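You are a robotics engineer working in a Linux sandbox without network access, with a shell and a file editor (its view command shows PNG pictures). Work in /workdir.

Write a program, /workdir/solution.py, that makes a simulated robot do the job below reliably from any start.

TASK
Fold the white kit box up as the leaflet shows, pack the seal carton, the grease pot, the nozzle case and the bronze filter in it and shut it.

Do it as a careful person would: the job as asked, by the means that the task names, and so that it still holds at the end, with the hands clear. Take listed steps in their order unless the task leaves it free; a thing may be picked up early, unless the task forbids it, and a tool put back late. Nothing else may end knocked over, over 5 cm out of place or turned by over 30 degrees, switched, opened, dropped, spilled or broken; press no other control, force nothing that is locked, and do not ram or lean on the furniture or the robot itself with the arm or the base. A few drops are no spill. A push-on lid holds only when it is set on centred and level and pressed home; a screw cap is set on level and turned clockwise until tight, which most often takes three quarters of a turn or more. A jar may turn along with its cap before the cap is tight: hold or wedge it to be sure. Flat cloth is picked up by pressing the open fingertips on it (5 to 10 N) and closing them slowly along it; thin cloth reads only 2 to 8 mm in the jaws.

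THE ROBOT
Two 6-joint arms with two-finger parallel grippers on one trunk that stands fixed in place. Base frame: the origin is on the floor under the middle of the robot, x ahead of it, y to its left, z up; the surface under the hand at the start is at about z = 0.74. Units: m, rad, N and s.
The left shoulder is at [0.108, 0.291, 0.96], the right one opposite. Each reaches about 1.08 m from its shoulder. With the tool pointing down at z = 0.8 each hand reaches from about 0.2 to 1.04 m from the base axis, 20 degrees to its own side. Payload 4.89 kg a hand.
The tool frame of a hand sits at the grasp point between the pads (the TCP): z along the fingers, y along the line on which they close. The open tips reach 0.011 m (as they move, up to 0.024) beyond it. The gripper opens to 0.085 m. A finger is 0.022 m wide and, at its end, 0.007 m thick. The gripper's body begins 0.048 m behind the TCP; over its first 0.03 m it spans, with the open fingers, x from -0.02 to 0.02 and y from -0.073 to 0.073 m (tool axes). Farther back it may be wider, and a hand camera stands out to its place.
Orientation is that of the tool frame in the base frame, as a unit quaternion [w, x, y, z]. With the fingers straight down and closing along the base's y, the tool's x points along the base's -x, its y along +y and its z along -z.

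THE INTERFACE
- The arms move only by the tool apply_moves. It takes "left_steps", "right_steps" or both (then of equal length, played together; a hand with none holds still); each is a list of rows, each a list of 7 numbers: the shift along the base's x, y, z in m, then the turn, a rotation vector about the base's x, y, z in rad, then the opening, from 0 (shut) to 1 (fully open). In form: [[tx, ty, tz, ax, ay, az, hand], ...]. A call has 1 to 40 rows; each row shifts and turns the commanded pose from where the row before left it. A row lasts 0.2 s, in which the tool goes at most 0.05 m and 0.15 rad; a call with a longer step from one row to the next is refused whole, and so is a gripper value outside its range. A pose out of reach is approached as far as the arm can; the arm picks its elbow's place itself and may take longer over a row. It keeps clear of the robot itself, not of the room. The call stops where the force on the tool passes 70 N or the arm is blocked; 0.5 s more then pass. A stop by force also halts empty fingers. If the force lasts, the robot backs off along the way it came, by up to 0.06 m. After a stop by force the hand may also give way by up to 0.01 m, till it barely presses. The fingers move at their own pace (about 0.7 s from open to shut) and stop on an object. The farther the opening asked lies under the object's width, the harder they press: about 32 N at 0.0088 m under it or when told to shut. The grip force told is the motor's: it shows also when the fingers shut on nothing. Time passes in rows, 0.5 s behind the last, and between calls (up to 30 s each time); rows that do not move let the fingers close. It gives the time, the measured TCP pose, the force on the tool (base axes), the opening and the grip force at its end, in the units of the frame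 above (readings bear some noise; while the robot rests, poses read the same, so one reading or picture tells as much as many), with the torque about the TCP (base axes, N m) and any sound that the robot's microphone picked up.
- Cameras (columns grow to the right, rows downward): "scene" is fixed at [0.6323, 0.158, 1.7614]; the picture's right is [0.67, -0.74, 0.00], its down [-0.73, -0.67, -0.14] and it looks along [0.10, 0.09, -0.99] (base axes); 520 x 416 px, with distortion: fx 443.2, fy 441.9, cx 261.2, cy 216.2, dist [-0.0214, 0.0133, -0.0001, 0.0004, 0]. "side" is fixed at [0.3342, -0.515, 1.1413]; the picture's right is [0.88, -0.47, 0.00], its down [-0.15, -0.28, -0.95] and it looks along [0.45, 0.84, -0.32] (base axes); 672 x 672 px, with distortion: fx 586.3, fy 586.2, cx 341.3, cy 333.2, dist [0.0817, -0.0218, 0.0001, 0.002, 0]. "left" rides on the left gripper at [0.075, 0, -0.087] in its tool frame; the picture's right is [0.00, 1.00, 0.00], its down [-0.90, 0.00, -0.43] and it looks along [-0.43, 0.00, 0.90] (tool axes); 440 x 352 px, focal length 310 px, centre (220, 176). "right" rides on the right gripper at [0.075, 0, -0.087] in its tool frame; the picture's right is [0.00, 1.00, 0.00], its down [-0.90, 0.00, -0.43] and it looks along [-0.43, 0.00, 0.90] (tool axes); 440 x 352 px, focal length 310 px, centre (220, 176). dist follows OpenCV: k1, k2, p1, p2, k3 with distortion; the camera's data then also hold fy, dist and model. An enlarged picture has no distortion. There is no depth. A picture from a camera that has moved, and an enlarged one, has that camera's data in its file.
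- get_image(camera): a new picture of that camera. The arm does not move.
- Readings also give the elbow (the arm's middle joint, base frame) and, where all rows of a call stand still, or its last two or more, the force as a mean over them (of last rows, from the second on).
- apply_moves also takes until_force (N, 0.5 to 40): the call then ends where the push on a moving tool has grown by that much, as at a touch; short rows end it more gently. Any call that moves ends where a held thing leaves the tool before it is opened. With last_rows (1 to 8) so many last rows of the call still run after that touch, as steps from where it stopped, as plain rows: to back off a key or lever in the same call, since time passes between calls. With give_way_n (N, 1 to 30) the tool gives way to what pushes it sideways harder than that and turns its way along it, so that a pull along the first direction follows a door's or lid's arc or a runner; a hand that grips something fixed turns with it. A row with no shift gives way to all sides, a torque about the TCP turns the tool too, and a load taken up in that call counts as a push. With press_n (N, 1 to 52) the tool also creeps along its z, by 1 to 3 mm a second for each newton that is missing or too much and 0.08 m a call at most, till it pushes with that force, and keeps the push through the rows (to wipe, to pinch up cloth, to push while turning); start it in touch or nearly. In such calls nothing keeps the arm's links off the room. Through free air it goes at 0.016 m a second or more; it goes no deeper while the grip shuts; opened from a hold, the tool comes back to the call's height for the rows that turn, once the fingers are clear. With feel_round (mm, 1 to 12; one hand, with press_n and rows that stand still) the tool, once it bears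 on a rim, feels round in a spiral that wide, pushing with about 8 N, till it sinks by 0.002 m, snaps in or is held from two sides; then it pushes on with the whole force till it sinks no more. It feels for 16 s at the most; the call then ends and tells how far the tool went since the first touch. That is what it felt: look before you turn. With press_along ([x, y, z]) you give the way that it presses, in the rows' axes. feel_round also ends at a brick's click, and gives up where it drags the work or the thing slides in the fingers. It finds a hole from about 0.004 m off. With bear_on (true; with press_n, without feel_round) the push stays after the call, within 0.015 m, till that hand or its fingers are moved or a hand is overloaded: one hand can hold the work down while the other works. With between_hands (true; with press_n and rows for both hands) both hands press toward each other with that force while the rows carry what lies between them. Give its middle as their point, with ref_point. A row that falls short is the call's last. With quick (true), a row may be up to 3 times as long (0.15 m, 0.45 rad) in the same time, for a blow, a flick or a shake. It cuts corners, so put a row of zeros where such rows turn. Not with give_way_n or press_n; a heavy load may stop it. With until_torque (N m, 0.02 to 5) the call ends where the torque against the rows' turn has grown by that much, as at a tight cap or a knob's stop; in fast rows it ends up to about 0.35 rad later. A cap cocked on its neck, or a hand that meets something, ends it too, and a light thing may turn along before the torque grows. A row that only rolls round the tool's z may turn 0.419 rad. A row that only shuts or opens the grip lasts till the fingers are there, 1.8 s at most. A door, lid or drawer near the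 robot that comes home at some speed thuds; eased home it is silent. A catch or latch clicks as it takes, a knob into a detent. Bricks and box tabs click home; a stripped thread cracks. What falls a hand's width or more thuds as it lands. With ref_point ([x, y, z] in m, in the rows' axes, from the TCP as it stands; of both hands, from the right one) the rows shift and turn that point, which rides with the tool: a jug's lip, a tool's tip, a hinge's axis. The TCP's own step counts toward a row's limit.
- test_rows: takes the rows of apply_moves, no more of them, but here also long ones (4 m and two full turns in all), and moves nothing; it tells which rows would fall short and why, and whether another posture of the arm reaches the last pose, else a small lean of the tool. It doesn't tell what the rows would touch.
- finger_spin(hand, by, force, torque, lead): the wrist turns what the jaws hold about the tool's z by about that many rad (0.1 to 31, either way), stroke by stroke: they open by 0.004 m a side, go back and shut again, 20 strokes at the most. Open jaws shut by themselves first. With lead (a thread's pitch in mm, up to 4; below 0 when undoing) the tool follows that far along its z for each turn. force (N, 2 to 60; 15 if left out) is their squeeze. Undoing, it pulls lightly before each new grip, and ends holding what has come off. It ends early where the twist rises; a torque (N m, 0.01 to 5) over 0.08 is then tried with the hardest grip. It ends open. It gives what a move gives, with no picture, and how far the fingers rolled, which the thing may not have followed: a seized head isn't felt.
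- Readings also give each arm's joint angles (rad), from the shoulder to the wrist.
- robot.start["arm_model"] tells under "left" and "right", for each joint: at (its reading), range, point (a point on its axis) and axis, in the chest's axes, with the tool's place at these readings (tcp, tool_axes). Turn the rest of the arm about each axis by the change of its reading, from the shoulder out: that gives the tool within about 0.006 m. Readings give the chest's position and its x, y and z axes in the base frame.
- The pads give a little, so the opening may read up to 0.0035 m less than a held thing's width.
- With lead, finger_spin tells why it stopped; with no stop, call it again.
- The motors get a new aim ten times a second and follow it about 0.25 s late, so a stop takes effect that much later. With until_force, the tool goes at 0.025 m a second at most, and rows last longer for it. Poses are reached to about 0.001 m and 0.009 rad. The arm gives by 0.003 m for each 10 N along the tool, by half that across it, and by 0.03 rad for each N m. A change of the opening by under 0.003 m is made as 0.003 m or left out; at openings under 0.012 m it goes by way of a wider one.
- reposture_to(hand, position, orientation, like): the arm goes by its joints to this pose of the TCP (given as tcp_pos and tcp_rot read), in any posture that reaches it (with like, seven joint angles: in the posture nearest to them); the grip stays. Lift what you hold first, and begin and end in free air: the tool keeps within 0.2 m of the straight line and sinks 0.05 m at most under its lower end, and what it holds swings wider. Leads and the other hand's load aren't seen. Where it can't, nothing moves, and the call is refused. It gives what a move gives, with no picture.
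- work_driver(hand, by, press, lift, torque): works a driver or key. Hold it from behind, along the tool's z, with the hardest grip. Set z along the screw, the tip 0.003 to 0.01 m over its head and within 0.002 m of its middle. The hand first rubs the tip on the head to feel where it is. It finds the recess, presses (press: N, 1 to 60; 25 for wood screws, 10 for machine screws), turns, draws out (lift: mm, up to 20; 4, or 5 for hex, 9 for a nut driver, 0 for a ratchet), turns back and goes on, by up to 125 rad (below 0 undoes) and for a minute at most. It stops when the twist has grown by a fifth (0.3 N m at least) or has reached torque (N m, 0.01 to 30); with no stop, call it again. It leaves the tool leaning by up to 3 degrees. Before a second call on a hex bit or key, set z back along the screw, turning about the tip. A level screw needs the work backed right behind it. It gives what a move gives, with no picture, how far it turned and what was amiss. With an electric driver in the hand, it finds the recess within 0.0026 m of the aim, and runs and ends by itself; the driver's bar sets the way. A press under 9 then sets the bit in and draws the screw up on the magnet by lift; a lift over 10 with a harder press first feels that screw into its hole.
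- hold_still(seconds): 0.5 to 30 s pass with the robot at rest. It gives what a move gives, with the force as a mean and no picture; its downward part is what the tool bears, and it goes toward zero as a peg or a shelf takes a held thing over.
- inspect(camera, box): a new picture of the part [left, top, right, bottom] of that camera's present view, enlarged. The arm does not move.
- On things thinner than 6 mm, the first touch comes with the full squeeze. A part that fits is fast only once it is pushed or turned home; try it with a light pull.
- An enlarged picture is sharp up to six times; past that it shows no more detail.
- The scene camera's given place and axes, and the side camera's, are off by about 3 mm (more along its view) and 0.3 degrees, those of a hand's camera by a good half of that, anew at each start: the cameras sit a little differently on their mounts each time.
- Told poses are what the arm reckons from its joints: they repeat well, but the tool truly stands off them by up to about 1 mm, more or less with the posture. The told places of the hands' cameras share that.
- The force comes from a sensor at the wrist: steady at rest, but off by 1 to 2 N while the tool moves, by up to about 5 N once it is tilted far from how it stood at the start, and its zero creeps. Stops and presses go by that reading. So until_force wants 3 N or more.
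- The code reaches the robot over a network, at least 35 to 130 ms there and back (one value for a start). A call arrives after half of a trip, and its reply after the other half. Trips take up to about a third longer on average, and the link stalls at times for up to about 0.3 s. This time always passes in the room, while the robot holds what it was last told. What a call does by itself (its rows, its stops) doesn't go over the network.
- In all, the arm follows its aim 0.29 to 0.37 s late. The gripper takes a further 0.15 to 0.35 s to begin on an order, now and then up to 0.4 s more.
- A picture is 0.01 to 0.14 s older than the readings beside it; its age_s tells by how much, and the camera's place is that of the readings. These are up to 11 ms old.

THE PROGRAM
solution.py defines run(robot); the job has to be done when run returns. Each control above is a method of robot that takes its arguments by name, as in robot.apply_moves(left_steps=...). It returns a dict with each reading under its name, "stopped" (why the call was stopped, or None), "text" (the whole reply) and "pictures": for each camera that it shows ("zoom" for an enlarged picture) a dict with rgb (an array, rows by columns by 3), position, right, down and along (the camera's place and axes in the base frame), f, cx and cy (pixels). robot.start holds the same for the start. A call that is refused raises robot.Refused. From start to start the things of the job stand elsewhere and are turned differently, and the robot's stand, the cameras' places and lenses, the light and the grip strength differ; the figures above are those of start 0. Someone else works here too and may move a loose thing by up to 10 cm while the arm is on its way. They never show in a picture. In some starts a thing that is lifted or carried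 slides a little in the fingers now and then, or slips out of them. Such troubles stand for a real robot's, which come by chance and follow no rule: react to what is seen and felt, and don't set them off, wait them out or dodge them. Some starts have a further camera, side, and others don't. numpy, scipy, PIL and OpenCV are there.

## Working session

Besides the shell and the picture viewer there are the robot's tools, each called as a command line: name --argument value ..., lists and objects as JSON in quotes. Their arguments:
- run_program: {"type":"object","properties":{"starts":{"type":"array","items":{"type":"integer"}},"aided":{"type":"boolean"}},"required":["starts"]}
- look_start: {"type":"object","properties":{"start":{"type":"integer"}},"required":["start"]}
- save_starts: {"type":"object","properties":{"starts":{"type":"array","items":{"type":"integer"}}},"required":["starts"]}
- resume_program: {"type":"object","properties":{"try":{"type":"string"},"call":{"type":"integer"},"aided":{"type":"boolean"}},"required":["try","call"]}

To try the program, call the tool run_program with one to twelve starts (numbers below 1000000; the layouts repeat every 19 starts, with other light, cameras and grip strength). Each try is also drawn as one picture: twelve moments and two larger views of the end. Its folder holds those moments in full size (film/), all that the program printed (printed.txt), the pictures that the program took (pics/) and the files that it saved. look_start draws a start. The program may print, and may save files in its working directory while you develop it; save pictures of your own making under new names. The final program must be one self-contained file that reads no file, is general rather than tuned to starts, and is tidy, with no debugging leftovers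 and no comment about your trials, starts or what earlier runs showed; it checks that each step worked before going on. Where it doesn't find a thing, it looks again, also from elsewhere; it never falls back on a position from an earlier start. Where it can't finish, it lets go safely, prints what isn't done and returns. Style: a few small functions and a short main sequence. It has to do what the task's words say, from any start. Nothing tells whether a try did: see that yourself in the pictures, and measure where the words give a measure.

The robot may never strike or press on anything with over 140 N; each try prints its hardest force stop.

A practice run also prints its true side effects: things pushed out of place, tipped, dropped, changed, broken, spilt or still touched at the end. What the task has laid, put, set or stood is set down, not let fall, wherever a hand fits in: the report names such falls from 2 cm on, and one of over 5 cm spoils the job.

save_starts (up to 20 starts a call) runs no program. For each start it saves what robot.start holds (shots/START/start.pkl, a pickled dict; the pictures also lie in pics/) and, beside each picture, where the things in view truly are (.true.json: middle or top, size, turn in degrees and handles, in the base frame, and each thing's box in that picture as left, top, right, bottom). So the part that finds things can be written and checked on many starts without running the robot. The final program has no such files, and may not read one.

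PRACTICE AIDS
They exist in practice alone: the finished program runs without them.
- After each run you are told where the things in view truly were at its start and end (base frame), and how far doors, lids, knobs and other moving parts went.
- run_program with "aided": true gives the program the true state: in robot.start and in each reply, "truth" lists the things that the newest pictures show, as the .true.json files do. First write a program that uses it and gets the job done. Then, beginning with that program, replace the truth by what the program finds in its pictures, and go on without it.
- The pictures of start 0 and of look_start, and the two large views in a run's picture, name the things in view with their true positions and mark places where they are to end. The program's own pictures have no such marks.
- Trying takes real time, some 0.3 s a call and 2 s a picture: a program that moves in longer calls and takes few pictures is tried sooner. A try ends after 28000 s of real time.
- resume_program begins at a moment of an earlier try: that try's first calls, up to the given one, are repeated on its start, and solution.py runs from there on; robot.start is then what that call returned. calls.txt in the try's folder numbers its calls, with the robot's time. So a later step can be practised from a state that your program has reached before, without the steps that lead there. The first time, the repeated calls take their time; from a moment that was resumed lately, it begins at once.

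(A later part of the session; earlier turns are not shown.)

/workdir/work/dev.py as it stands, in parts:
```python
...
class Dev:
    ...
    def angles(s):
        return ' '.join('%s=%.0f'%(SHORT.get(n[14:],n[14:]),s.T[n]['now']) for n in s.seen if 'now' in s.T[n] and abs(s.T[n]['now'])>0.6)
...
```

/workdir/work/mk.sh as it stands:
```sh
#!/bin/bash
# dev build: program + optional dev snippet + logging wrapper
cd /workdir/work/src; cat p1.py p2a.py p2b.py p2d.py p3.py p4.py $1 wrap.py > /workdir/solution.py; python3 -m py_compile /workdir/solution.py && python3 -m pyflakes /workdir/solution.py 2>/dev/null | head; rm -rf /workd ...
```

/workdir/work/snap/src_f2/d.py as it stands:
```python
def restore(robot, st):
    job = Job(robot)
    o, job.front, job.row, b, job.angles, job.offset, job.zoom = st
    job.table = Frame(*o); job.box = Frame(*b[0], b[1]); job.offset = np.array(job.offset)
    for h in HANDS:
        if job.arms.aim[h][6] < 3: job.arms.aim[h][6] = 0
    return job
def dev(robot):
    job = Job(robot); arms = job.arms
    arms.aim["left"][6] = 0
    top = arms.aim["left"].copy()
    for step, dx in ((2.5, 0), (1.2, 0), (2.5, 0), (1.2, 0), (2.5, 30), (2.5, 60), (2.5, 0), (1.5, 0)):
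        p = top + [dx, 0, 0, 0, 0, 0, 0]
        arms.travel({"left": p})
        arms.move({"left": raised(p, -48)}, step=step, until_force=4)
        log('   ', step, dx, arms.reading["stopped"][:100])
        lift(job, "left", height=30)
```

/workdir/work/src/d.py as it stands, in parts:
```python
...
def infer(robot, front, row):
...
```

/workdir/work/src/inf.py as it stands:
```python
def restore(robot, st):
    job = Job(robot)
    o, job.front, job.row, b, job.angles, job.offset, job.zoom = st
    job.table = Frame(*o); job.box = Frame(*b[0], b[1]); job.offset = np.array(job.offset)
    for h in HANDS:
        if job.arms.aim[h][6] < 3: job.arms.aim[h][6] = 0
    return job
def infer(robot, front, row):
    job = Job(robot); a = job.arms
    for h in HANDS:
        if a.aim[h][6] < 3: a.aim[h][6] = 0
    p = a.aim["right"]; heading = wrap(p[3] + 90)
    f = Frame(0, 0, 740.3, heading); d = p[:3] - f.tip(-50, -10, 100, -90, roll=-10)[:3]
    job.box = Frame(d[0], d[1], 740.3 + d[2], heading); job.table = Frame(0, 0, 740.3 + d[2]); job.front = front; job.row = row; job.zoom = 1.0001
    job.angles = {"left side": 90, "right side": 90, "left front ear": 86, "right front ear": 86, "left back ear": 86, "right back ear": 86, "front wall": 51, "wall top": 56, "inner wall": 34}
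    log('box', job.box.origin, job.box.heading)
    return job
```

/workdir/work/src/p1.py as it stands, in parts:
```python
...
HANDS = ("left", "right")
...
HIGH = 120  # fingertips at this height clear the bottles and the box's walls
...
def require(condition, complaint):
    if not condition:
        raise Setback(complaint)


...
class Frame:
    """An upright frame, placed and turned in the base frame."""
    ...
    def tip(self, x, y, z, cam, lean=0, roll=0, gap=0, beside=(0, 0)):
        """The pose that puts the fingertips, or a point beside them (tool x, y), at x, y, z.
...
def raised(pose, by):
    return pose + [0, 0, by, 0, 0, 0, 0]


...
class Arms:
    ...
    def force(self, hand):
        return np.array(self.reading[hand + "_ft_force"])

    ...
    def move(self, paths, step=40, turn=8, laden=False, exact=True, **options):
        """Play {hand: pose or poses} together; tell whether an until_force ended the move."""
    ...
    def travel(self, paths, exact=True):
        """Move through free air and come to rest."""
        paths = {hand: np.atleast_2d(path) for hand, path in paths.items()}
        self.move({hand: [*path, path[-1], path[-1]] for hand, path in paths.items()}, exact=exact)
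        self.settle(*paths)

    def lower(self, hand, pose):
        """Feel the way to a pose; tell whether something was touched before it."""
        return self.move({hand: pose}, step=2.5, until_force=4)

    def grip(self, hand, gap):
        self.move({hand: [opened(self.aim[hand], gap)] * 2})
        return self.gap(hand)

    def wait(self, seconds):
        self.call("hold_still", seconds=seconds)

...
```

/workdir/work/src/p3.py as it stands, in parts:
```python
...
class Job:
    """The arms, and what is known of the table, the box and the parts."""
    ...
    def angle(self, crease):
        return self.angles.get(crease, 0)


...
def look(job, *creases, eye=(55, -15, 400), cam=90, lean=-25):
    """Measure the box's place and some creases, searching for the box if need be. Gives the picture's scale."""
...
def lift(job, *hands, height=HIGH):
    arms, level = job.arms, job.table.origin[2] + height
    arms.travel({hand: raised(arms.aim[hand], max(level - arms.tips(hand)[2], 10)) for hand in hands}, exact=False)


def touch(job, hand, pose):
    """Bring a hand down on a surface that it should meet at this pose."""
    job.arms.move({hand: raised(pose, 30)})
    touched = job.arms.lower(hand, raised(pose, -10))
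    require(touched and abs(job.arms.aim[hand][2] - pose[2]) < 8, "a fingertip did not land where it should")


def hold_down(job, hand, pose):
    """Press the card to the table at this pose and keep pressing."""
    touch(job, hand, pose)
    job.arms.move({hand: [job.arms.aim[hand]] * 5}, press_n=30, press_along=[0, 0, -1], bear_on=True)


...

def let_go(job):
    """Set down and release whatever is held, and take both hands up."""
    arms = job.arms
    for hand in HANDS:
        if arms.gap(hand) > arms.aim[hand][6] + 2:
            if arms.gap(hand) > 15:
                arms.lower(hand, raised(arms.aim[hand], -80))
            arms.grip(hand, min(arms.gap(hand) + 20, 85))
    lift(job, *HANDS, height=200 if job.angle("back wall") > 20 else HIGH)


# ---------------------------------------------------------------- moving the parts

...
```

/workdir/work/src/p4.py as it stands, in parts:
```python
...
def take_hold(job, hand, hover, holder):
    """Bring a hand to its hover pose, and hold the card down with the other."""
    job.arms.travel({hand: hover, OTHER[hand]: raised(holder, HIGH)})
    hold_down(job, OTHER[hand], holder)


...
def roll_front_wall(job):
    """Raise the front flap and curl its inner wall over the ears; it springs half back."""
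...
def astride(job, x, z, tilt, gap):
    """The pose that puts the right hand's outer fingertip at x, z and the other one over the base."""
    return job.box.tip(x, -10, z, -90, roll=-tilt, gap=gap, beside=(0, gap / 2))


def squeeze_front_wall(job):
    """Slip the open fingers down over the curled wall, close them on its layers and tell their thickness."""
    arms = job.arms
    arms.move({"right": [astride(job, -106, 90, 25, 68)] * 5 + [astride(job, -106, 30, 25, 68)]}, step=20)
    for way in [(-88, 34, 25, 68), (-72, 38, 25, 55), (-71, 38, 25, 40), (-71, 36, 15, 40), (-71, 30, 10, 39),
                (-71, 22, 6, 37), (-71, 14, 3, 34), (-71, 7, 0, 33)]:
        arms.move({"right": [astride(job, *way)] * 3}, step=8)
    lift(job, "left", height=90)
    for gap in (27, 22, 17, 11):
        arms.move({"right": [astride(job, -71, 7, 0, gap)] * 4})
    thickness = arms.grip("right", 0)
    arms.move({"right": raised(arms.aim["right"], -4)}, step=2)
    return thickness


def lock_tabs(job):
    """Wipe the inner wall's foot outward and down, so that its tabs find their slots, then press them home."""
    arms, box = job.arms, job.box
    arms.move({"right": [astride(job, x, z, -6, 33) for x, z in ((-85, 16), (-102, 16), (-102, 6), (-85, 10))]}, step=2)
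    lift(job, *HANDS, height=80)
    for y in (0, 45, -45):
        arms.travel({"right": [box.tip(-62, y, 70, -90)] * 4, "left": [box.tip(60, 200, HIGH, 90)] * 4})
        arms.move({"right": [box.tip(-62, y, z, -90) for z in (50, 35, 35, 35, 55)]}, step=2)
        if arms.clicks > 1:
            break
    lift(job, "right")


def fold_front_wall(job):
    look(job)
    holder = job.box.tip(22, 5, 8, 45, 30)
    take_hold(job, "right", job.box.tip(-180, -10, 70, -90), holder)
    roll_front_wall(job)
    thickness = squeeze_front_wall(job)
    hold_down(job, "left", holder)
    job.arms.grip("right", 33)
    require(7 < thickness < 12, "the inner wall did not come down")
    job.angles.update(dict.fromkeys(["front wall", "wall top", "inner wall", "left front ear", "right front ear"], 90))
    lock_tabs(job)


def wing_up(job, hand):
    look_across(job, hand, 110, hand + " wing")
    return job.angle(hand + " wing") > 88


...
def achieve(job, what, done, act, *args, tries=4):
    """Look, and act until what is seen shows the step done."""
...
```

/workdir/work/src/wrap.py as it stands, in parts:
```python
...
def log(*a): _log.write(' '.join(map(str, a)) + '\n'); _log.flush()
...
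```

```bash
cd /workdir/work; python3 - <<'E'
import re
p='/workdir/work/src/p4.py'; s=open(p).read()
a=s.index('def squeeze_front_wall'); b=s.index('def wing_up')
s=s[:a]+'''def squeeze_front_wall(job):
    """Slip the open fingers down over the curled wall, close them on its layers and tell their thickness."""
    arms = job.arms
    arms.move({"right": [astride(job, -106, 90, 33, 68)] * 5 + [astride(job, -106, 30, 33, 68)]}, step=20)
    for way in [(-88, 34, 33, 68), (-69, 39, 33, 55), (-68, 39, 33, 38), (-70, 36, 15, 38), (-71, 30, 10, 38),
                (-71, 22, 6, 33), (-71, 16, 3, 29), (-71, 12, 0, 25), (-71, 7, 0, 25)]:
        arms.move({"right": [astride(job, *way)] * 3}, step=8)
    lift(job, "left", height=90)
    for gap in (20, 15):
        arms.move({"right": [astride(job, -71, 7, 0, gap)] * 4})
    for _ in range(10):  # the tabs scrape over the base only as the creases yield
        thickness = arms.grip("right", 0)
        if not 11 < thickness < 25:
            break
        arms.wait(5)
    arms.move({"right": raised(arms.aim["right"], -4)}, step=2)
    return thickness


def lock_tabs(job):
    """Wipe the inner wall's foot outward and down, so that its tabs find their slots, then press them home."""
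    arms, box = job.arms, job.box
    arms.move({"right": [astride(job, x, z, -6, 33) for x, z in ((-85, 16), (-102, 16), (-102, 6), (-85, 10))]}, step=2)
    lift(job, *HANDS, height=80)
    for y in (0, 45, -45):
        arms.travel({"right": [box.tip(-62, y, 70, -90)] * 4, "left": [box.tip(60, 200, HIGH, 90)] * 4})
        arms.move({"right": [box.tip(-62, y, z, -90) for z in [50] + [34] * 12 + [55]]}, step=2)
        if arms.clicks > 1:
            break
    lift(job, "right")


def fold_front_wall(job):
    look(job)
    holder = job.box.tip(22, 5, 8, 45, 30)
    take_hold(job, "right", job.box.tip(-180, -10, 70, -90), holder)
    roll_front_wall(job)
    thickness = squeeze_front_wall(job)
    hold_down(job, "left", holder)
    job.arms.grip("right", 33)
    require(7 < thickness < 20, "the inner wall did not come down")
    job.angles.update(dict.fromkeys(["front wall", "wall top", "inner wall", "left front ear", "right front ear"], 90))
    lock_tabs(job)


'''+s[b:]
open(p,'w').write(s)
E
cat > src/sq2.py <<'E'
def sq2(job):
    holder = job.box.tip(22, 5, 8, 45, 30)
    thickness = squeeze_front_wall(job)
    hold_down(job, "left", holder)
    job.arms.grip("right", 33)
    lock_tabs(job)
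E
(cat src/inf.py src/sq2.py; cat <<'E'
def dev(robot):
    job = infer(robot, 496, 408); job.box.origin[2] = job.table.origin[2] = 740; sq2(job)
E
) > src/d.py; ./mk.sh d.py; sed -i 's/s\/<sq2\/\/;/s\/<sq2\/\/; s\/squeeze_front_wall\/sq\/;/' l2
```

```text
(no output)
```

resume_program --try "085_start1008" --call 221 --aided true

```text
start 1008: the program ran to its end; ended at 584 s after 25 calls; force stops 0; side effects: none; picture: runs/092_start1008/film.png
truly, at the start (base frame, m): white kit box middle [0.673, 0.153, 0.741], turned -117.0 degrees; seal carton middle [0.888, 0.272, 0.749], turned 16.0 degrees; white kit box inside top [0.674, 0.153, 0.743], turned -117.0 degrees; grease pot middle [0.634, 0.423, 0.75], turned 2.0 degrees; nozzle case middle [0.572, -0.04, 0.749], turned -50.0 degrees; bronze filter middle [0.679, -0.049, 0.751], turned -1.0 degrees; blue flush bottle middle [0.553, -0.124, 0.782], turned 22.0 degrees; green primer bottle middle [0.553, -0.182, 0.777], turned 22.0 degrees; white kit box left front ear middle [0.638, 0.292, 0.741], turned to -0.0 degrees (shut 90.0, open 0.0); yellow oil bottle middle [0.553, -0.24, 0.779], turned 22.0 degrees; white kit box right side middle [0.624, 0.057, 0.741], turned to 0.0 degrees (shut 90.0, open 0.0); white kit box right front ear middle [0.541, 0.098, 0.741], turned to -0.0 degrees (shut 90.0, open 0.0); white kit box right back ear middle [0.705, 0.017, 0.741], turned to 0.0 degrees (shut 90.0, open 0.0); white kit box inner wall middle [0.547, 0.216, 0.741], turned to 0.0 degrees (shut 90.0, open 0.0); white kit box wall top middle [0.569, 0.205, 0.741], turned to -0.0 degrees (shut 90.0, open 0.0); white kit box front wall middle [0.592, 0.194, 0.741], turned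 to -0.0 degrees (shut 90.0, open 0.0)
truly, at the end (base frame, m): white kit box middle [0.587, 0.163, 0.742], turned -90.0 degrees; seal carton middle [0.546, 0.407, 0.749], turned 90.0 degrees; white kit box inside top [0.589, 0.163, 0.743], turned -90.0 degrees; grease pot middle [0.634, 0.423, 0.75], turned 2.0 degrees; nozzle case middle [0.715, 0.408, 0.749], turned -89.0 degrees; bronze filter middle [0.794, 0.412, 0.751], turned 44.0 degrees; white kit box wall top middle [0.521, 0.163, 0.785], turned to 87.5 degrees (shut 90.0, open 0.0); white kit box inner wall middle [0.525, 0.163, 0.764], turned to 91.6 degrees (shut 90.0, open 0.0); white kit box front wall middle [0.518, 0.163, 0.763], turned to 89.3 degrees (shut 90.0, open 0.0); white kit box right side middle [0.588, 0.076, 0.763], turned to 89.0 degrees (shut 90.0, open 0.0); white kit box left side middle [0.587, 0.25, 0.763], turned to 89.9 degrees (shut 90.0, open 0.0); white kit box left back ear middle [0.654, 0.225, 0.763], turned to 86.1 degrees (shut 90.0, open 0.0); white kit box right back ear middle [0.654, 0.101, 0.763], turned to 87.9 degrees (shut 90.0, open 0.0); white kit box back wall middle [0.678, 0.163, 0.742], turned to -0.0 degrees (shut 90.0, open 0.0); white kit box left lid wing middle [0.766, 0.262, 0.742], turned to 0.0 degrees (shut 90.0, open 0.0); white kit box lid middle [0.763, 0.164, 0.742], turned to 0.0 degrees (shut 90.0, open 0.0)
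truly, parts that move: white kit box left front ear turns from 90 (shut) to 0 (open) degrees: -0 at the start, -0 to -0 on the way, -0 at the end; white kit box right side turns from 90 (shut) to 0 (open) degrees: 0 at the start, 0 to 90 on the way, 89 at the end; white kit box right front ear turns from 90 (shut) to 0 (open) degrees: -0 at the start, -0 to 89.6 on the way, 89.5 at the end; white kit box right back ear turns from 90 (shut) to 0 (open) degrees: 0 at the start, 0 to 88.1 on the way, 87.9 at the end; white kit box inner wall turns from 90 (shut) to 0 (open) degrees: 0 at the start, 0 to 108.2 on the way, 91.6 at the end; white kit box wall top turns from 90 (shut) to 0 (open) degrees: -0 at the start, -0 to 97.4 on the way, 87.5 at the end; white kit box front wall turns from 90 (shut) to 0 (open) degrees: -0 at the start, -0 to 89.9 on the way, 89.3 at the end; white kit box left back ear turns from 90 (shut) to 0 (open) degrees: 86.3 at the start, 86.1 to 86.3 on the way, 86.1 at the end
```

resume_program --try "085_start1002" --call 208 --aided true

```text
start 1002: the program ran to its end; ended at 555 s after 24 calls; force stops 0; side effects: none; picture: runs/093_start1002/film.png
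truly, at the start (base frame, m): white kit box middle [0.707, 0.187, 0.741], turned -93.0 degrees; seal carton middle [0.729, 0.395, 0.749], turned 36.0 degrees; white kit box inside top [0.709, 0.187, 0.743], turned -93.0 degrees; grease pot middle [0.558, 0.447, 0.75], turned -159.0 degrees; nozzle case middle [0.54, 0.001, 0.749], turned -64.0 degrees; bronze filter middle [0.595, -0.074, 0.751], turned -8.0 degrees; blue flush bottle middle [0.553, -0.124, 0.782], turned 22.0 degrees; green primer bottle middle [0.553, -0.182, 0.777], turned 22.0 degrees; yellow oil bottle middle [0.553, -0.24, 0.779], turned 22.0 degrees; purple threadlocker bottle middle [0.553, -0.298, 0.775], turned 22.0 degrees; white kit box right front ear middle [0.608, 0.085, 0.741], turned to -0.0 degrees (shut 90.0, open 0.0); black caddy middle [0.735, -0.24, 0.753], turned 0.0 degrees; white kit box right side middle [0.701, 0.079, 0.741], turned to 0.0 degrees (shut 90.0, open 0.0); red sealant bottle middle [0.553, -0.356, 0.775], turned 22.0 degrees; white kit box inner wall middle [0.567, 0.195, 0.741], turned to 0.0 degrees (shut 90.0, open 0.0); white kit box wall top middle [0.592, 0.194, 0.741], turned to -0.0 degrees (shut 90.0, open 0.0)
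truly, at the end (base frame, m): white kit box middle [0.584, 0.165, 0.742], turned -90.0 degrees; seal carton middle [0.729, 0.395, 0.749], turned 36.0 degrees; white kit box inside top [0.586, 0.165, 0.743], turned -90.0 degrees; grease pot middle [0.558, 0.447, 0.75], turned -159.0 degrees; nozzle case middle [0.63, 0.402, 0.749], turned -90.0 degrees; bronze filter middle [0.823, 0.407, 0.751], turned 33.0 degrees; white kit box wall top middle [0.518, 0.164, 0.785], turned to 89.4 degrees (shut 90.0, open 0.0); white kit box inner wall middle [0.522, 0.164, 0.763], turned to 89.7 degrees (shut 90.0, open 0.0); white kit box front wall middle [0.515, 0.164, 0.763], turned to 89.3 degrees (shut 90.0, open 0.0); white kit box right front ear middle [0.518, 0.105, 0.763], turned to 89.5 degrees (shut 90.0, open 0.0); white kit box left front ear middle [0.518, 0.224, 0.763], turned to 89.5 degrees (shut 90.0, open 0.0); white kit box right side middle [0.584, 0.078, 0.763], turned to 89.1 degrees (shut 90.0, open 0.0); white kit box left side middle [0.583, 0.251, 0.763], turned to 89.9 degrees (shut 90.0, open 0.0); white kit box left back ear middle [0.651, 0.227, 0.763], turned to 86.8 degrees (shut 90.0, open 0.0); white kit box right back ear middle [0.651, 0.103, 0.763], turned to 87.8 degrees (shut 90.0, open 0.0); white kit box back wall middle [0.675, 0.165, 0.742], turned to -0.0 degrees (shut 90.0, open 0.0)
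truly, parts that move: white kit box right front ear turns from 90 (shut) to 0 (open) degrees: -0 at the start, -27.9 to 170.6 on the way, 89.5 at the end; white kit box right side turns from 90 (shut) to 0 (open) degrees: 0 at the start, 0 to 146.4 on the way, 89.1 at the end; white kit box inner wall turns from 90 (shut) to 0 (open) degrees: 0 at the start, -0.2 to 108.8 on the way, 89.7 at the end; white kit box wall top turns from 90 (shut) to 0 (open) degrees: -0 at the start, -0.7 to 97.3 on the way, 89.4 at the end; white kit box left front ear turns from 90 (shut) to 0 (open) degrees: -0 at the start, -52.7 to 168.5 on the way, 89.5 at the end; white kit box front wall turns from 90 (shut) to 0 (open) degrees: -0 at the start, -0.1 to 89.9 on the way, 89.3 at the end; white kit box left side turns from 90 (shut) to 0 (open) degrees: 0 at the start, 0 to 152.7 on the way, 89.9 at the end; white kit box left back ear turns from 90 (shut) to 0 (open) degrees: 0 at the start, -52.7 to 168.5 on the way, 86.8 at the end
```

```bash
cd /workdir/work; ./l2 092 093 | grep -v "touch<\|travel<"
```

```text
-- 092
box [583.78803684 160.67692713 741.66765238] 0.08132827522069874
1 531s sq R(-82 -11 48.8)F(1 -0 -1)g68.8 | IW=27.4 WT=56.4 FW=49.8 box=(588,162,0,t0) 
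2 533s sq R(-64 -11 52.6)F(-2 -0 -0)g68.8 | FW=55.9
3 534s sq R(-50 -11 53.9)F(-2 -1 -2)g55.5 | WT=56.3 FW=84.3 
4 536s sq R(-57 -11 49.3)F(-1 1 -2)g38.7 | FW=84.6
5 538s sq R(-55 -11 40.5)F(-1 -0 1)g38.7 | IW=30.5 WT=69.6 FW=82.9
6 540s sq R(-55 -11 33.4)F(2 1 2)g38.7 | IW=35.5 WT=78.3 FW=82.3
7 541s sq R(-58 -11 24.1)F(2 1 3)g33.2 | IW=45.7 WT=87.5 FW=86.3
8 543s sq R(-59 -11 17.4)F(4 0 3)g29.5 | IW=49.4 WT=96.1 FW=88.1 
9 544s sq R(-61 -11 12.3)F(4 1 2)g25.1 | IW=59.3 WT=97.4 FW=88.5
10 545s sq R(-60 -11 8.2)F(5 -0 5)g25.7 | IW=60.4 WT=97.2
12 548s sq R(-59 -12 6.1)F(1 1 2)g22.0 | IW=72.8 WT=88.9 box=(584,163,0,t0)
13 551s sq R(-61 -11 6.0)F(1 0 3)g18.3 | IW=86.6 WT=80.0 FW=88.8 box=(583,162,0,t0)
14 553s grip<sq R(-66 -12 6.1)F(1 0 0)g9.3 | IW=108.2 WT=72.0 FW=89.9 box=(587,163,0,t0)
15 554s sq R(-66 -12 6.1)F(-0 -1 6)g9.3 | IW=108.1 WT=72.1
18 560s hold_down L(18 3 7.4)F(-8 0 29)g0.0 | 
19 562s grip R(-66 -12 7.5)F(1 0 -0)g33.5 | IW=103.1 WT=75.7 FW=89.5
20 568s lock_tabs R(-71 -12 11.2)F(1 0 -0)g33.5 | IW=98.0 WT=80.9 FW=89.4 heard: click, click
23 582s lock_tabs R(-65 -2 52.4)F(1 0 -1)g0.0 | IW=91.6 WT=87.5 FW=89.3
24 583s lock_tabs R(-65 -3 54.7)F(1 0 -1)g0.0 | 
-- 093
box [581.08803684 161.87692713 740.66765238] 0.08132827522069874
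1 501s sq R(-81 -12 48.8)F(0 2 -1)g68.0 | IW=30.5 WT=55.8 FW=49.5 box=(585,164,0,t0) 
2 503s sq R(-63 -12 53.0)F(-1 2 -2)g68.3 | FW=56.8
3 505s sq R(-50 -12 54.3)F(-2 2 -3)g55.7 | WT=55.7 FW=83.5 
4 506s sq R(-56 -12 49.9)F(-2 3 -1)g38.1 | WT=55.6 FW=85.5
5 509s sq R(-55 -12 40.7)F(-2 1 1)g38.4 | IW=33.2 WT=66.9 FW=84.2
6 510s sq R(-55 -11 33.7)F(-0 3 2)g38.1 | IW=38.2 WT=76.4 FW=83.0
7 512s sq R(-57 -11 24.0)F(2 2 3)g33.6 | IW=52.4 WT=81.5 FW=85.2
8 513s sq R(-59 -11 17.0)F(2 1 4)g29.1 | IW=57.0 WT=90.5 FW=87.8
9 515s sq R(-61 -12 11.9)F(1 1 4)g25.5 | IW=60.2 WT=97.0 FW=88.5 
10 516s sq R(-60 -12 8.0)F(5 0 5)g26.0 | IW=60.6 WT=97.1
12 520s sq R(-58 -12 6.6)F(1 1 2)g24.1 | IW=62.3 WT=96.1 box=(579,164,0,t0)
13 522s sq R(-61 -12 7.1)F(2 1 3)g20.7 | IW=77.3 WT=86.1 FW=88.4 box=(579,164,0,t1)
14 524s grip<sq R(-66 -12 6.2)F(0 1 2)g9.2 | IW=108.8 WT=71.4 FW=89.9 box=(584,164,0,t0)
15 525s sq R(-66 -12 6.2)F(-2 -1 11)g9.2 | IW=108.6 WT=71.6
18 532s hold_down L(19 2 7.5)F(-8 -0 28)g0.0 | IW=107.1 WT=73.2
19 533s grip R(-67 -13 7.5)F(1 1 1)g33.6 | IW=102.7 WT=76.1 FW=89.5
20 540s lock_tabs R(-71 -12 11.1)F(-0 0 1)g33.6 | IW=98.6 WT=80.3 FW=89.4 heard: click, click
23 554s lock_tabs R(-65 -3 54.2)F(0 1 0)g0.0 | IW=89.7 WT=89.4 FW=89.3
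```

```bash
cd /workdir/work; python3 - <<'E'
p='/workdir/work/src/p4.py'; s=open(p).read()
s=s.replace('''    job.arms.grip("right", 33)
    require(7 < thickness < 20''','''    job.arms.grip("right", thickness + 24)
    require(7 < thickness < 20''')
open(p,'w').write(s)
p='/workdir/work/src/p3.py'; s=open(p).read()
a=s.index('def let_go'); b=s.index('# ---------------------------------------------------------------- moving the parts')
s=s[:a]+'''def let_go(job):
    """Set down and release whatever is held, and take the hands up: last the one that holds the box down."""
    arms = job.arms
    for hand in sorted(HANDS, key=lambda hand: arms.force(hand)[2]):
        if arms.gap(hand) > arms.aim[hand][6] + 2:
            if arms.gap(hand) > 15:
                arms.lower(hand, raised(arms.aim[hand], -80))
            arms.grip(hand, min(arms.gap(hand) + 20, 85))
        lift(job, hand, height=200 if job.angle("back wall") > 20 else HIGH)


'''+s[b:]
open(p,'w').write(s)
E
(cat <<'E'
def dev(robot):
    job = Job(robot); a = job.arms
    for h in HANDS: a.aim[h][6] = 0
    job.box = Frame(496.14,163.83,740.0,-0.81); job.table = Frame(0,0,740); job.front = 394; job.row = 458; job.zoom = 1.0001
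    job.angles = {"left side": 90, "right side": 90, "left front ear": 86, "right front ear": 86, "left back ear": 86, "right back ear": 86, "front wall": 51, "wall top": 56, "inner wall": 34}
    holder = job.box.tip(22, 5, 8, 45, 30)
    try:
        hold_down(job, "left", holder)
        a.grip("right", 33 + 24)
    except Setback as e: log("SB", e)
    let_go(job)
    achieve(job, "lock the front wall", front_locked, fold_front_wall, tries=3)
E
) > src/d.py; ./mk.sh d.py
```

```text
(no output)
```

resume_program --try "084_start1000" --call 229 --aided true

```text
start 1000: the program ran to its end; ended at 711 s after 73 calls; force stops 0; side effects: none; picture: runs/094_start1000/film.png
truly, at the start (base frame, m): white kit box middle [0.605, 0.115, 0.742], turned -83.0 degrees; seal carton middle [0.507, 0.319, 0.749], turned -40.0 degrees; white kit box inside top [0.607, 0.115, 0.743], turned -83.0 degrees; grease pot middle [0.563, 0.433, 0.75], turned 145.0 degrees; nozzle case middle [0.623, -0.034, 0.749], turned 20.0 degrees; bronze filter middle [0.437, 0.051, 0.753], turned -130.0 degrees; blue flush bottle middle [0.453, -0.074, 0.782], turned 22.0 degrees; white kit box right front ear middle [0.526, -0.003, 0.742], turned to -0.0 degrees (shut 90.0, open 0.0); green primer bottle middle [0.453, -0.132, 0.777], turned 22.0 degrees; white kit box right side middle [0.618, 0.008, 0.742], turned to 0.0 degrees (shut 90.0, open 0.0); yellow oil bottle middle [0.453, -0.19, 0.779], turned 22.0 degrees; black caddy middle [0.635, -0.19, 0.753], turned 0.0 degrees; white kit box front wall middle [0.515, 0.104, 0.742], turned to -0.0 degrees (shut 90.0, open 0.0); white kit box wall top middle [0.491, 0.102, 0.742], turned to -0.0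 degrees (shut 90.0, open 0.0); white kit box right back ear middle [0.708, 0.019, 0.741], turned to 0.0 degrees (shut 90.0, open 0.0); white kit box inner wall middle [0.466, 0.099, 0.741], turned to -0.0 degrees (shut 90.0, open 0.0)
truly, at the end (base frame, m): white kit box middle [0.499, -0.187, 0.8], turned 168.0 degrees; seal carton middle [0.442, 0.459, 0.749], turned 90.0 degrees; white kit box inside top [0.5, -0.189, 0.802], turned 168.0 degrees; grease pot middle [0.563, 0.433, 0.75], turned 145.0 degrees; nozzle case middle [0.714, 0.458, 0.749], turned -90.0 degrees; bronze filter middle [0.639, 0.463, 0.751], turned -28.0 degrees; white kit box right back ear middle [0.439, -0.242, 0.849], turned to 86.0 degrees (shut 90.0, open 0.0); white kit box right side middle [0.43, -0.171, 0.856], turned to 87.6 degrees (shut 90.0, open 0.0); white kit box right front ear middle [0.468, -0.11, 0.843], turned to 86.1 degrees (shut 90.0, open 0.0); white kit box back wall middle [0.481, -0.276, 0.803], turned to -1.2 degrees (shut 90.0, open 0.0); white kit box inner wall middle [0.533, -0.115, 0.84], turned to 80.0 degrees (shut 90.0, open 0.0); white kit box right lid wing middle [0.374, -0.343, 0.842], turned to 0.0 degrees (shut 90.0, open 0.0); white kit box wall top middle [0.534, -0.095, 0.831], turned to 33.0 degrees (shut 90.0, open 0.0); white kit box front wall middle [0.523, -0.107, 0.813], turned to 51.8 degrees (shut 90.0, open 0.0); white kit box left back ear middle [0.551, -0.266, 0.797], turned to 86.8 degrees (shut 90.0, open 0.0); yellow oil bottle middle [0.453, -0.19, 0.779], turned 22.0 degrees
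truly, parts that move: white kit box right front ear turns from 90 (shut) to 0 (open) degrees: -0 at the start, -0 to 90 on the way, 86.1 at the end; white kit box right side turns from 90 (shut) to 0 (open) degrees: 0 at the start, 0 to 89.6 on the way, 87.6 at the end; white kit box front wall turns from 90 (shut) to 0 (open) degrees: -0 at the start, -0 to 90.7 on the way, 51.8 at the end; white kit box wall top turns from 90 (shut) to 0 (open) degrees: -0 at the start, -0 to 59.6 on the way, 33 at the end; white kit box right back ear turns from 90 (shut) to 0 (open) degrees: 0 at the start, 0 to 86.7 on the way, 86 at the end; white kit box inner wall turns from 90 (shut) to 0 (open) degrees: -0 at the start, -0 to 136.5 on the way, 80 at the end; white kit box left back ear turns from 90 (shut) to 0 (open) degrees: 87.6 at the start, 86.8 to 87.6 on the way, 86.8 at the end; white kit box left front ear turns from 90 (shut) to 0 (open) degrees: 89.4 at the start, 87.5 to 90 on the way, 90 at the end
Trouble (lock the front wall): a pose is out of reach.
Trouble (lock the front wall): a pose is out of reach.
Trouble (lock the front wall): a pose is out of reach.
Traceback (most recent call last):
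  File "solution.py", line 1094, in run
    try: (dev if 'dev' in globals() else _run)(spy)
         ~~~~~~~~~~~~~~~~~~~~~~~~~~~~~~~~~~~~~^^^^^
  File "solution.py", line 1052, in dev
    achieve(job, "lock the front wall", front_locked, fold_front_wall, tries=3)
    ~~~~~~~^^^^^^^^^^^^^^^^^^^^^^^^^^^^^^^^^^^^^^^^^^^^^^^^^^^^^^^^^^^^^^^^^^^^
  File "solution.py", line 1015, in achieve
    raise Setback(what)
<run_path>.Setback: lock the front wall
```

```bash
cd /workdir/work; ./l2 094 | grep -v "touch<\|travel<view\|PIC\|push<peel" | sed 's/<fold_front_wall//; s/<achieve//' | head -70
```

```text
-- 094
3 550s hold_down L(31 7 7.3)F(-6 0 29)g0.0 | IW=136.5 FW=88.6 WT=4.6 
4 551s grip R(-58 -8 7.4)F(-2 0 -1)g57.7 | IW=80.1 FW=67.8 WT=26.1 
5 554s travel<lift<let_go R(-57 -8 119.8)F(-1 1 -0)g57.7 | IW=80.0 FW=49.8 
6 556s travel<lift<let_go L(31 7 109.5)F(1 0 0)g0.0 | 
   fit 1.00 e0 (482.5 162.6 -0.90) {'front wall': 63}
   fit 0.99 e0 (483.0 162.6 -0.91) {}
11 566s travel<take_hold L(18 5 127.9)F(1 -0 0)g0.0 R(-184 -10 69.5)F(-1 0 0)g0.0 | 
14 573s hold_down<take_hold L(18 6 7.2)F(-6 0 28)g0.0 | 
16 578s lower<peel<roll_front_wall R(-186 -10 -13.5)F(-0 0 0)g0.0 | 
23 588s roll_front_wall R(-183 -9 28.4)F(-1 1 0)g0.0 | 
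24 590s roll_front_wall R(-102 -9 68.7)F(-1 0 -0)g0.0 | 
25 599s roll_front_wall R(-45 -10 16.4)F(-1 0 0)g0.0 | IW=80.1 FW=47.5 WT=30.0
26 604s wait<roll_front_wall | 
27 606s roll_front_wall R(-55 -10 100.6)F(-1 0 -0)g0.0 | IW=80.0
28 609s sq R(-82 -10 49.1)F(-1 0 1)g68.5 | 
29 611s sq R(-65 -10 53.0)F(-2 0 1)g68.5 | FW=54.6
30 612s sq R(-51 -9 54.7)F(-3 0 1)g56.1 | FW=81.3 
31 614s sq R(-58 -10 50.0)F(-2 -0 -0)g38.1 | FW=83.2
32 616s sq R(-57 -10 41.6)F(-3 0 -1)g38.1 | FW=81.1 
33 617s sq R(-57 -9 34.5)F(-2 1 1)g38.1 | IW=84.4 FW=78.8 WT=36.1 
34 619s sq R(-59 -10 25.4)F(1 -0 3)g31.3 | IW=97.3 FW=83.2 WT=40.6 
35 620s sq R(-62 -9 17.3)F(1 0 2)g28.8 | IW=107.4 FW=87.3 WT=45.3
36 621s sq R(-63 -9 13.4)F(1 0 2)g24.8 | IW=110.4 FW=88.6 WT=51.1 
37 623s sq R(-63 -9 7.5)F(1 0 1)g24.8 | IW=111.5 FW=89.0 WT=53.2
38 624s travel<lift<sq L(21 5 80.6)F(1 0 0)g0.0 | IW=105.9 FW=87.7 WT=50.3 box=(484,162,-1,t0)
39 627s sq R(-61 -10 7.5)F(-0 0 -0)g18.9 | IW=114.6 FW=89.2 WT=50.1 box=(483,162,-1,t0)
40 628s sq R(-63 -10 7.4)F(-0 0 0)g14.3 | IW=120.6 FW=90.2 WT=50.8 box=(482,162,-1,t1)
41 630s grip<sq R(-66 -10 7.1)F(-0 0 0)g9.3 | IW=121.5 FW=90.6 WT=57.8 BW=-1 box=(485,162,-1,t1)
42 631s sq R(-66 -9 5.3)F(-1 -1 4)g9.3 | IW=121.1 WT=58.2
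45 638s hold_down L(20 6 7.2)F(-5 1 29)g0.0 | IW=119.8 WT=59.6
46 639s grip R(-66 -10 6.7)F(0 0 1)g33.2 | IW=107.3 FW=88.4 WT=54.0
47 646s lock_tabs R(-70 -8 10.3)F(0 0 1)g33.2 | IW=109.5 FW=89.1 WT=57.2 box=(484,161,-1,t0)
48 647s travel<lift<lock_tabs L(38 6 71.2)F(1 0 0)g0.0 R(-53 -9 79.8)F(-1 0 -1)g33.2 | IW=91.7 FW=81.0 WT=41.1 BW=2 box=(467,162,-1,t11)
49 650s travel<lock_tabs L(56 190 119.3)F(-0 0 0)g0.0 R(-66 -10 69.7)F(-1 -0 -0)g9.6 | IW=124.0 FW=90.7 WT=51.6 BW=-1 box=(4
50 659s lock_tabs R(-66 -10 54.3)F(-1 0 -0)g8.7 | IW=121.3 FW=90.6 WT=57.9
51 661s travel<lock_tabs L(55 146 120.1)F(0 0 0)g0.0 R(-66 -10 69.3)F(-0 -0 -0)g8.7 | IW=121.2 WT=58.0 box=(488,217,-1,t1)
52 670s lock_tabs R(-66 -9 54.9)F(-1 0 -0)g8.7 | IW=121.0 WT=58.3
53 672s travel<lock_tabs L(56 236 120.1)F(0 0 0)g0.0 R(-66 -9 69.8)F(-0 0 -0)g8.7 | IW=120.9 box=(486,127,-1,t1)
54 681s lock_tabs R(-66 -9 54.9)F(-0 0 -0)g8.7 | IW=120.7 WT=58.6 box=(486,127,-1,t0)
55 683s travel<lift<lock_tabs R(-66 -10 120.1)F(-1 0 -1)g8.7 | 
   fit 0.00 e50702 (483.0 162.6 -0.91) {'front wall': 90}
PRINT Trouble (lock the front wall): a pose is out of reach.
66 702s travel<lift<let_go R(42 -41 229.9)F(-0 -0 -0)g0.0 | 
67 703s travel<lift<let_go L(-196 178 291.6)F(1 -1 1)g85.3 | 
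PRINT Trouble (lock the front wall): a pose is out of reach.
69 706s travel<lift<let_go R(43 -41 229.8)F(-0 -1 -0)g0.0 | 
70 707s travel<lift<let_go L(-197 176 300.6)F(1 -1 0)g85.3 | 
PRINT Trouble (lock the front wall): a pose is out of reach.
72 709s travel<lift<let_go R(42 -41 229.9)F(-0 -1 -0)g0.0 | 
73 711s travel<lift<let_go L(-198 174 308.8)F(0 -1 1)g85.3 | 
PRINT Traceback (most recent call last):
  File "solution.py", line 1094, in run
    try: (dev if 'dev' in globals() else _run)(spy)
         ~~~~~~~~~~~~~~~~~~~~~~~~~~~~~~~~~~~~~^^^^^
  File "solution.py", line 1052, in dev
    achieve(job, "lock the front wall", front_locked, fold_front_wall, tries=3)
    ~~~~~~~^^^^^^^^^^^^^^^^^^^^^^^^^^^^^^^^^^^^^^^^^^^^^^^^^^^^^^^^^^^^^^^^^^^^
  File "solution.py", line 1015, in achieve
    raise Setback(what)
<run_path>.Setback: lock the front wall
```

```bash
cd /workdir/work; python3 - <<'E'
p='/workdir/work/src/p4.py'; s=open(p).read()
s=s.replace('''    lift(job, *HANDS, height=80)
    for y in (0, 45, -45):''','''    lift(job, "right", height=80)
    lift(job, "left", height=80)
    for y in (0, 45, -45):''')
open(p,'w').write(s)
E
sed -n 1,400p ../runs/085_start1022/log.txt | grep -n "slide_blank" | head -9 | cut -c1-150
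cat > src/d.py <<'E'
def dev(robot):
    job = Job(robot); a = job.arms
    for h in HANDS:
        if a.aim[h][6] < 3: a.aim[h][6] = 0
    job.box = box = Frame(635.6,160.3,739.6,3.86); job.table = Frame(0,0,739.6); job.front = 542; job.row = 460
    a.travel({"left": box.tip(150, 60, HIGH, 135, 20), "right": box.tip(20, -95, HIGH, -135, 20)})
    hold_down(job, "left", box.tip(150, 60, 7, 135, 20))
    for cam, lean, roll, gap in [(-135,20,0,0),(-135,0,0,0),(-90,20,0,0),(180,20,0,0),(-135,20,0,20),(-135,20,0,50),(-90,0,10,0),(-90,0,-10,0),(-90,0,0,20)]:
        z = 2 + 11*np.sin(np.radians(lean)) + (6.5+gap/2)*np.sin(np.radians(abs(roll)))
        p = box.tip(30, -60, z, cam, lean, roll, gap)
        a.travel({"right": raised(p, 40)})
        f0 = a.force("right")
        touch(job, "right", p); a.move({"right": raised(a.aim["right"], -5)}, step=3)
        out = []
        for k in range(2):
            a.move({"right": a.aim["right"] + [-24,0,0,0,0,0,0]}, step=6)
            f = a.force("right") - f0; out += [f.round(1), round(np.hypot(*f[:2])/f[2], 2)]
        log("FR", cam, lean, roll, gap, *out)
        lift(job, "right", height=40)
E
./mk.sh d.py
```

```text
87:74 190s travel<slide_blank<achieve L(24 97 126.8)F(0 -0 0)g0.0 R(2 -91 125.3)F(-0 -0 1)g0.0 | 
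88:75 191s touch<slide_blank<achieve L(23 96 35.8)F(1 -0 1)g0.0 | 
89:76 195s lower<touch<slide_blank L(23 97 6.2)F(1 -0 1)g0.0 | box=(724,148,33,t0) STOP:touch
90:77 196s touch<slide_blank<achieve R(2 -92 37.2)F(0 1 1)g0.0 | 
91:78 200s lower<touch<slide_blank R(2 -91 6.9)F(1 1 1)g0.0 |  STOP:touch
92:79 204s slide_blank<achieve<achieve L(17 100 5.6)F(4 -3 10)g0.0 R(-65 -71 6.7)F(4 -0 9)g0.0 | box=(668,154,16,t0)
93:80 205s travel<lift<slide_blank L(16 101 115.3)F(-0 -1 -0)g0.0 R(-66 -71 114.5)F(-0 1 1)g0.0 | box=(667,154,16,t0)
97:83 212s travel<slide_blank<achieve L(9 98 126.6)F(0 -1 -0)g0.0 R(15 -93 127.2)F(-0 1 0)g0.0 | 
98:84 213s touch<slide_blank<achieve L(8 97 36.4)F(1 -1 0)g0.0 | 
```

resume_program --try "085_start1022" --call 127 --aided true

```text
start 1022: the program ran to its end; ended at 423 s after 67 calls; force stops 0; side effects: kit box lid is still touched; picture: runs/095_start1022/film.png
truly, at the start (base frame, m): white kit box middle [0.724, 0.149, 0.741], turned -57.0 degrees; seal carton middle [0.624, 0.361, 0.749], turned -20.0 degrees; white kit box inside top [0.725, 0.149, 0.743], turned -57.0 degrees; grease pot middle [0.753, 0.409, 0.75], turned -43.0 degrees; nozzle case middle [0.707, -0.032, 0.751], turned 66.0 degrees; bronze filter middle [0.82, -0.014, 0.751], turned -148.0 degrees; green primer bottle middle [0.603, -0.132, 0.777], turned 22.0 degrees; blue flush bottle middle [0.603, -0.074, 0.782], turned 22.0 degrees; yellow oil bottle middle [0.603, -0.19, 0.779], turned 22.0 degrees; purple threadlocker bottle middle [0.603, -0.248, 0.775], turned 22.0 degrees; red sealant bottle middle [0.603, -0.306, 0.775], turned 22.0 degrees; white kit box left front ear middle [0.588, 0.189, 0.741], turned to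 -0.0 degrees (shut 90.0, open 0.0); white kit box left side middle [0.665, 0.239, 0.741], turned to 0.0 degrees (shut 90.0, open 0.0); black caddy middle [0.785, -0.19, 0.753], turned 0.0 degrees; white kit box right front ear middle [0.705, 0.007, 0.741], turned to -0.0 degrees (shut 90.0, open 0.0); white kit box inner wall middle [0.606, 0.073, 0.741], turned to -0.0 degrees (shut 90.0, open 0.0)
truly, at the end (base frame, m): white kit box middle [0.64, 0.16, 0.742], turned -87.0 degrees; seal carton middle [0.673, 0.455, 0.749], turned 89.0 degrees; white kit box inside top [0.641, 0.16, 0.743], turned -87.0 degrees; grease pot middle [0.593, 0.459, 0.75], turned 2.0 degrees; nozzle case middle [0.834, 0.456, 0.749], turned 90.0 degrees; bronze filter middle [0.754, 0.463, 0.751], turned -102.0 degrees; white kit box left lid wing middle [0.813, 0.269, 0.742], turned to 0.7 degrees (shut 90.0, open 0.0); white kit box left back ear middle [0.723, 0.273, 0.742], turned to 0.4 degrees (shut 90.0, open 0.0); white kit box right side middle [0.646, 0.052, 0.742], turned to -0.0 degrees (shut 90.0, open 0.0); white kit box lid middle [0.816, 0.171, 0.741], turned to 0.2 degrees (shut 90.0, open 0.0); white kit box back wall middle [0.73, 0.166, 0.741], turned to -0.2 degrees (shut 90.0, open 0.0); white kit box right front ear middle [0.553, 0.047, 0.742], turned to 0.1 degrees (shut 90.0, open 0.0); white kit box front wall middle [0.549, 0.155, 0.742], turned to 0.0 degrees (shut 90.0, open 0.0); white kit box wall top middle [0.524, 0.154, 0.742], turned to -0.0 degrees (shut 90.0, open 0.0); white kit box right back ear middle [0.736, 0.058, 0.742], turned to 0.2 degrees (shut 90.0, open 0.0); white kit box lid flap middle [0.896, 0.175, 0.742], turned to 0.1 degrees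 (shut 90.0, open 0.0)
truly, parts that move: white kit box left front ear turns from 90 (shut) to 0 (open) degrees: -0 at the start, -0 to 0.1 on the way, 0.1 at the end; white kit box left side turns from 90 (shut) to 0 (open) degrees: 0 at the start, 0 to 0.1 on the way, 0.1 at the end; white kit box right front ear turns from 90 (shut) to 0 (open) degrees: -0 at the start, -0 to 0.1 on the way, 0.1 at the end; white kit box inner wall turns from 90 (shut) to 0 (open) degrees: -0 at the start, -0 to -0 on the way, -0 at the end; white kit box left back ear turns from 90 (shut) to 0 (open) degrees: 0 at the start, 0 to 0.4 on the way, 0.4 at the end; white kit box wall top turns from 90 (shut) to 0 (open) degrees: -0 at the start, -0 to -0 on the way, -0 at the end; white kit box front wall turns from 90 (shut) to 0 (open) degrees: -0 at the start, -0 to -0 on the way, 0 at the end; white kit box left lid wing turns from 90 (shut) to 0 (open) degrees: 0 at the start, 0 to 0.7 on the way, 0.7 at the end
```

```bash
cd /workdir; grep "^FR\|PRINT" runs/095*/log.txt; grep -h "slide_blank L" runs/06[4-7]*/log.txt runs/085*/log.txt | sed 's/<achieve.*main//' | cut -c1-110 | head -50
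```

```text
FR -135 20 0 0 [3.9 0.  8.4] 0.46 [ 4.5 -0.2  7.9] 0.57
FR -135 0 0 0 [ 4.4 -1.1  9.4] 0.48 [ 4.  -2.   8.8] 0.51
FR -90 20 0 0 [ 4.3 -1.2  9.2] 0.49 [3.7 0.7 8.9] 0.42
FR 180 20 0 0 [ 3.9 -0.1  9.2] 0.42 [ 4.3 -0.1  9.2] 0.47
FR -135 20 0 20 [5.2 1.  8.1] 0.65 [5.1 0.6 8.4] 0.61
FR -135 20 0 50 [6.  1.4 9. ] 0.68 [5.1 0.5 9.1] 0.56
FR -90 0 10 0 [5.6 0.5 8.2] 0.69 [5.3 1.1 8.7] 0.62
FR -90 0 -10 0 [5.5 0.6 9.3] 0.59 [5.3 0.2 8.6] 0.62
FR -90 0 0 20 [ 4.3 -1.2  6.3] 0.71 [ 5.1 -1.1  8.3] 0.63
73 188s lower<touch<slide_blank L(-25 88 6.4)F(1 0 2)g0 |  STOP:touch
77 198s travel<lift<slide_blank L(-68 72 115.0)F(1 0 0)g0 R(39 -85 115.3)F(1 0 -1)g0 | 
91 226s lower<touch<slide_blank L(-12 93 6.5)F(1 0 2)g0 |  STOP:touch
95 235s travel<lift<slide_blank L(-33 87 114.8)F(1 -0 0)g0 R(37 -89 115.3)F(1 0 -1)g0 | box=(593,161,-6,t0)
100 246s lower<touch<slide_blank L(-7 94 6.4)F(1 0 2)g0 |  STOP:touch
104 255s travel<lift<slide_blank L(-23 91 115.6)F(0 -0 0)g0 R(33 -91 115.1)F(1 -0 -1)g0 | 
109 266s lower<touch<slide_blank L(-6 95 6.6)F(1 0 2)g0 |  STOP:touch
113 274s travel<lift<slide_blank L(-17 93 115.4)F(1 -0 0)g0 R(32 -91 115.8)F(2 -0 -1)g0 | box=(587,159,-3,t0)
118 285s lower<touch<slide_blank L(-4 95 6.7)F(1 -0 1)g0 |  STOP:touch
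122 294s travel<lift<slide_blank L(-15 93 114.5)F(1 -0 1)g0 R(33 -91 115.2)F(0 1 -1)g0 | box=(586,159,-3,t0)
127 305s lower<touch<slide_blank L(-5 95 6.5)F(1 0 1)g0 |  STOP:touch
131 313s travel<lift<slide_blank L(-15 94 115.3)F(0 0 0)g0 R(33 -91 115.4)F(1 -1 0)g0 | 
136 324s lower<touch<slide_blank L(-5 94 6.4)F(1 -0 2)g0 |  STOP:touch
140 333s travel<lift<slide_blank L(-9 94 115.8)F(0 -0 0)g0 R(31 -92 114.9)F(1 -0 -0)g0 | box=(584,159,-1,t0)
76 199s lower<touch<slide_blank L(3 97 6.3)F(-0 -1 1)g0 |  STOP:touch
80 209s travel<lift<slide_blank L(-23 93 115.7)F(0 -1 2)g0 R(1 -96 115.3)F(0 -2 0)g0 | box=(556,162,1,t0)
85 220s lower<touch<slide_blank L(3 96 6.6)F(-0 -0 1)g0 |  STOP:touch
89 229s travel<lift<slide_blank L(-4 95 116.2)F(-0 -1 1)g0 R(29 -92 115.3)F(0 -1 0)g0 | box=(532,159,0,t0)
94 240s lower<touch<slide_blank L(1 96 6.5)F(-0 -1 1)g0 |  STOP:touch
98 248s travel<lift<slide_blank L(-1 96 115.6)F(-0 -0 0)g0 R(32 -91 115.6)F(-0 -1 -1)g0 | box=(529,158,0,t0)
76 200s lower<touch<slide_blank L(14 97 6.3)F(-0 1 -0)g0 |  STOP:touch
80 211s travel<lift<slide_blank L(2 91 115.3)F(-1 1 -1)g0 R(-25 -97 114.8)F(0 -0 -0)g0 | box=(554,164,7,t0)
85 222s lower<touch<slide_blank L(2 95 6.1)F(-1 1 -0)g0 |  STOP:touch
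89 231s travel<lift<slide_blank L(0 94 115.0)F(-1 1 -1)g0 R(8 -95 115.2)F(0 0 0)g0 | box=(539,160,4,t0)
94 242s lower<touch<slide_blank L(0 95 6.3)F(-1 0 0)g0 |  STOP:touch
98 250s travel<lift<slide_blank L(-2 94 115.5)F(-1 1 -1)g0 R(15 -95 115.2)F(0 0 -1)g0 | box=(536,160,3,t0)
103 261s lower<touch<slide_blank L(-2 95 6.4)F(-1 1 0)g0 |  STOP:touch
107 270s travel<lift<slide_blank L(-2 94 115.2)F(-1 0 -1)g0 R(17 -95 115.1)F(-0 0 -0)g0 | box=(536,160,3,t0)
112 281s lower<touch<slide_blank L(-1 95 6.3)F(-1 0 0)g0 |  STOP:touch
116 289s travel<lift<slide_blank L(-2 94 115.4)F(-1 1 -1)g0 R(16 -95 115.0)F(-0 -0 -0)g0 | 
121 300s lower<touch<slide_blank L(-1 95 6.4)F(-1 0 0)g0 |  STOP:touch
125 308s travel<lift<slide_blank L(-3 95 115.3)F(-1 0 -0)g0 R(19 -95 114.9)F(-0 0 -0)g0 | box=(535,160,2,t0)
130 319s lower<touch<slide_blank L(-3 95 6.2)F(-1 1 0)g0 |  STOP:touch
134 328s travel<lift<slide_blank L(-3 94 115.2)F(-1 0 -1)g0 R(19 -94 114.9)F(-0 -1 0)g0 | 
139 339s lower<touch<slide_blank L(-3 95 6.3)F(-1 1 -0)g0 |  STOP:touch
143 347s travel<lift<slide_blank L(-4 94 115.6)F(-1 1 -1)g0 R(19 -95 114.8)F(-0 -0 0)g0 | 
76 195s lower<touch<slide_blank L(-0 93 6.0)F(0 -0 1)g0 |  STOP:touch
80 203s travel<lift<slide_blank L(-4 86 115.4)F(0 0 -1)g0 R(28 -100 114.8)F(1 -0 0)g0 | box=(493,167,0,t0)
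62 162s lower<touch<slide_blank L(-16 92 5.7)F(2 -1 2)g0 |  STOP:touch
66 173s travel<lift<slide_blank L(-54 69 114.5)F(-0 -0 1)g0 R(40 -96 114.6)F(-1 1 0)g0 | box=(514,172,-9,t0)
80 201s lower<touch<slide_blank L(-7 94 5.7)F(1 -0 2)g0 |  STOP:touch
84 209s travel<lift<slide_blank L(-25 87 115.1)F(0 -0 1)g0 R(39 -92 115.0)F(-2 0 0)g0 | 
89 221s lower<touch<slide_blank L(-4 94 5.7)F(0 -1 2)g0 |  STOP:touch
93 229s travel<lift<slide_blank L(-14 92 114.9)F(0 0 0)g0 R(36 -91 115.1)F(-1 1 0)g0 | box=(494,160,-3,t0)
98 240s lower<touch<slide_blank L(-2 96 5.9)F(0 -0 1)g0 |  STOP:touch
102 248s travel<lift<slide_blank L(-12 92 114.5)F(0 -1 1)g0 R(36 -91 115.4)F(-2 0 -0)g0 | 
107 259s lower<touch<slide_blank L(-1 95 5.9)F(1 0 2)g0 |  STOP:touch
111 268s travel<lift<slide_blank L(-12 92 115.0)F(1 -0 1)g0 R(36 -92 115.1)F(-2 1 0)g0 | 
116 278s lower<touch<slide_blank L(-2 95 5.8)F(1 0 2)g0 |  STOP:touch
120 287s travel<lift<slide_blank L(-11 92 114.9)F(-0 -0 0)g0 R(37 -91 114.9)F(-1 1 0)g0 | box=(492,160,-3,t0)
```

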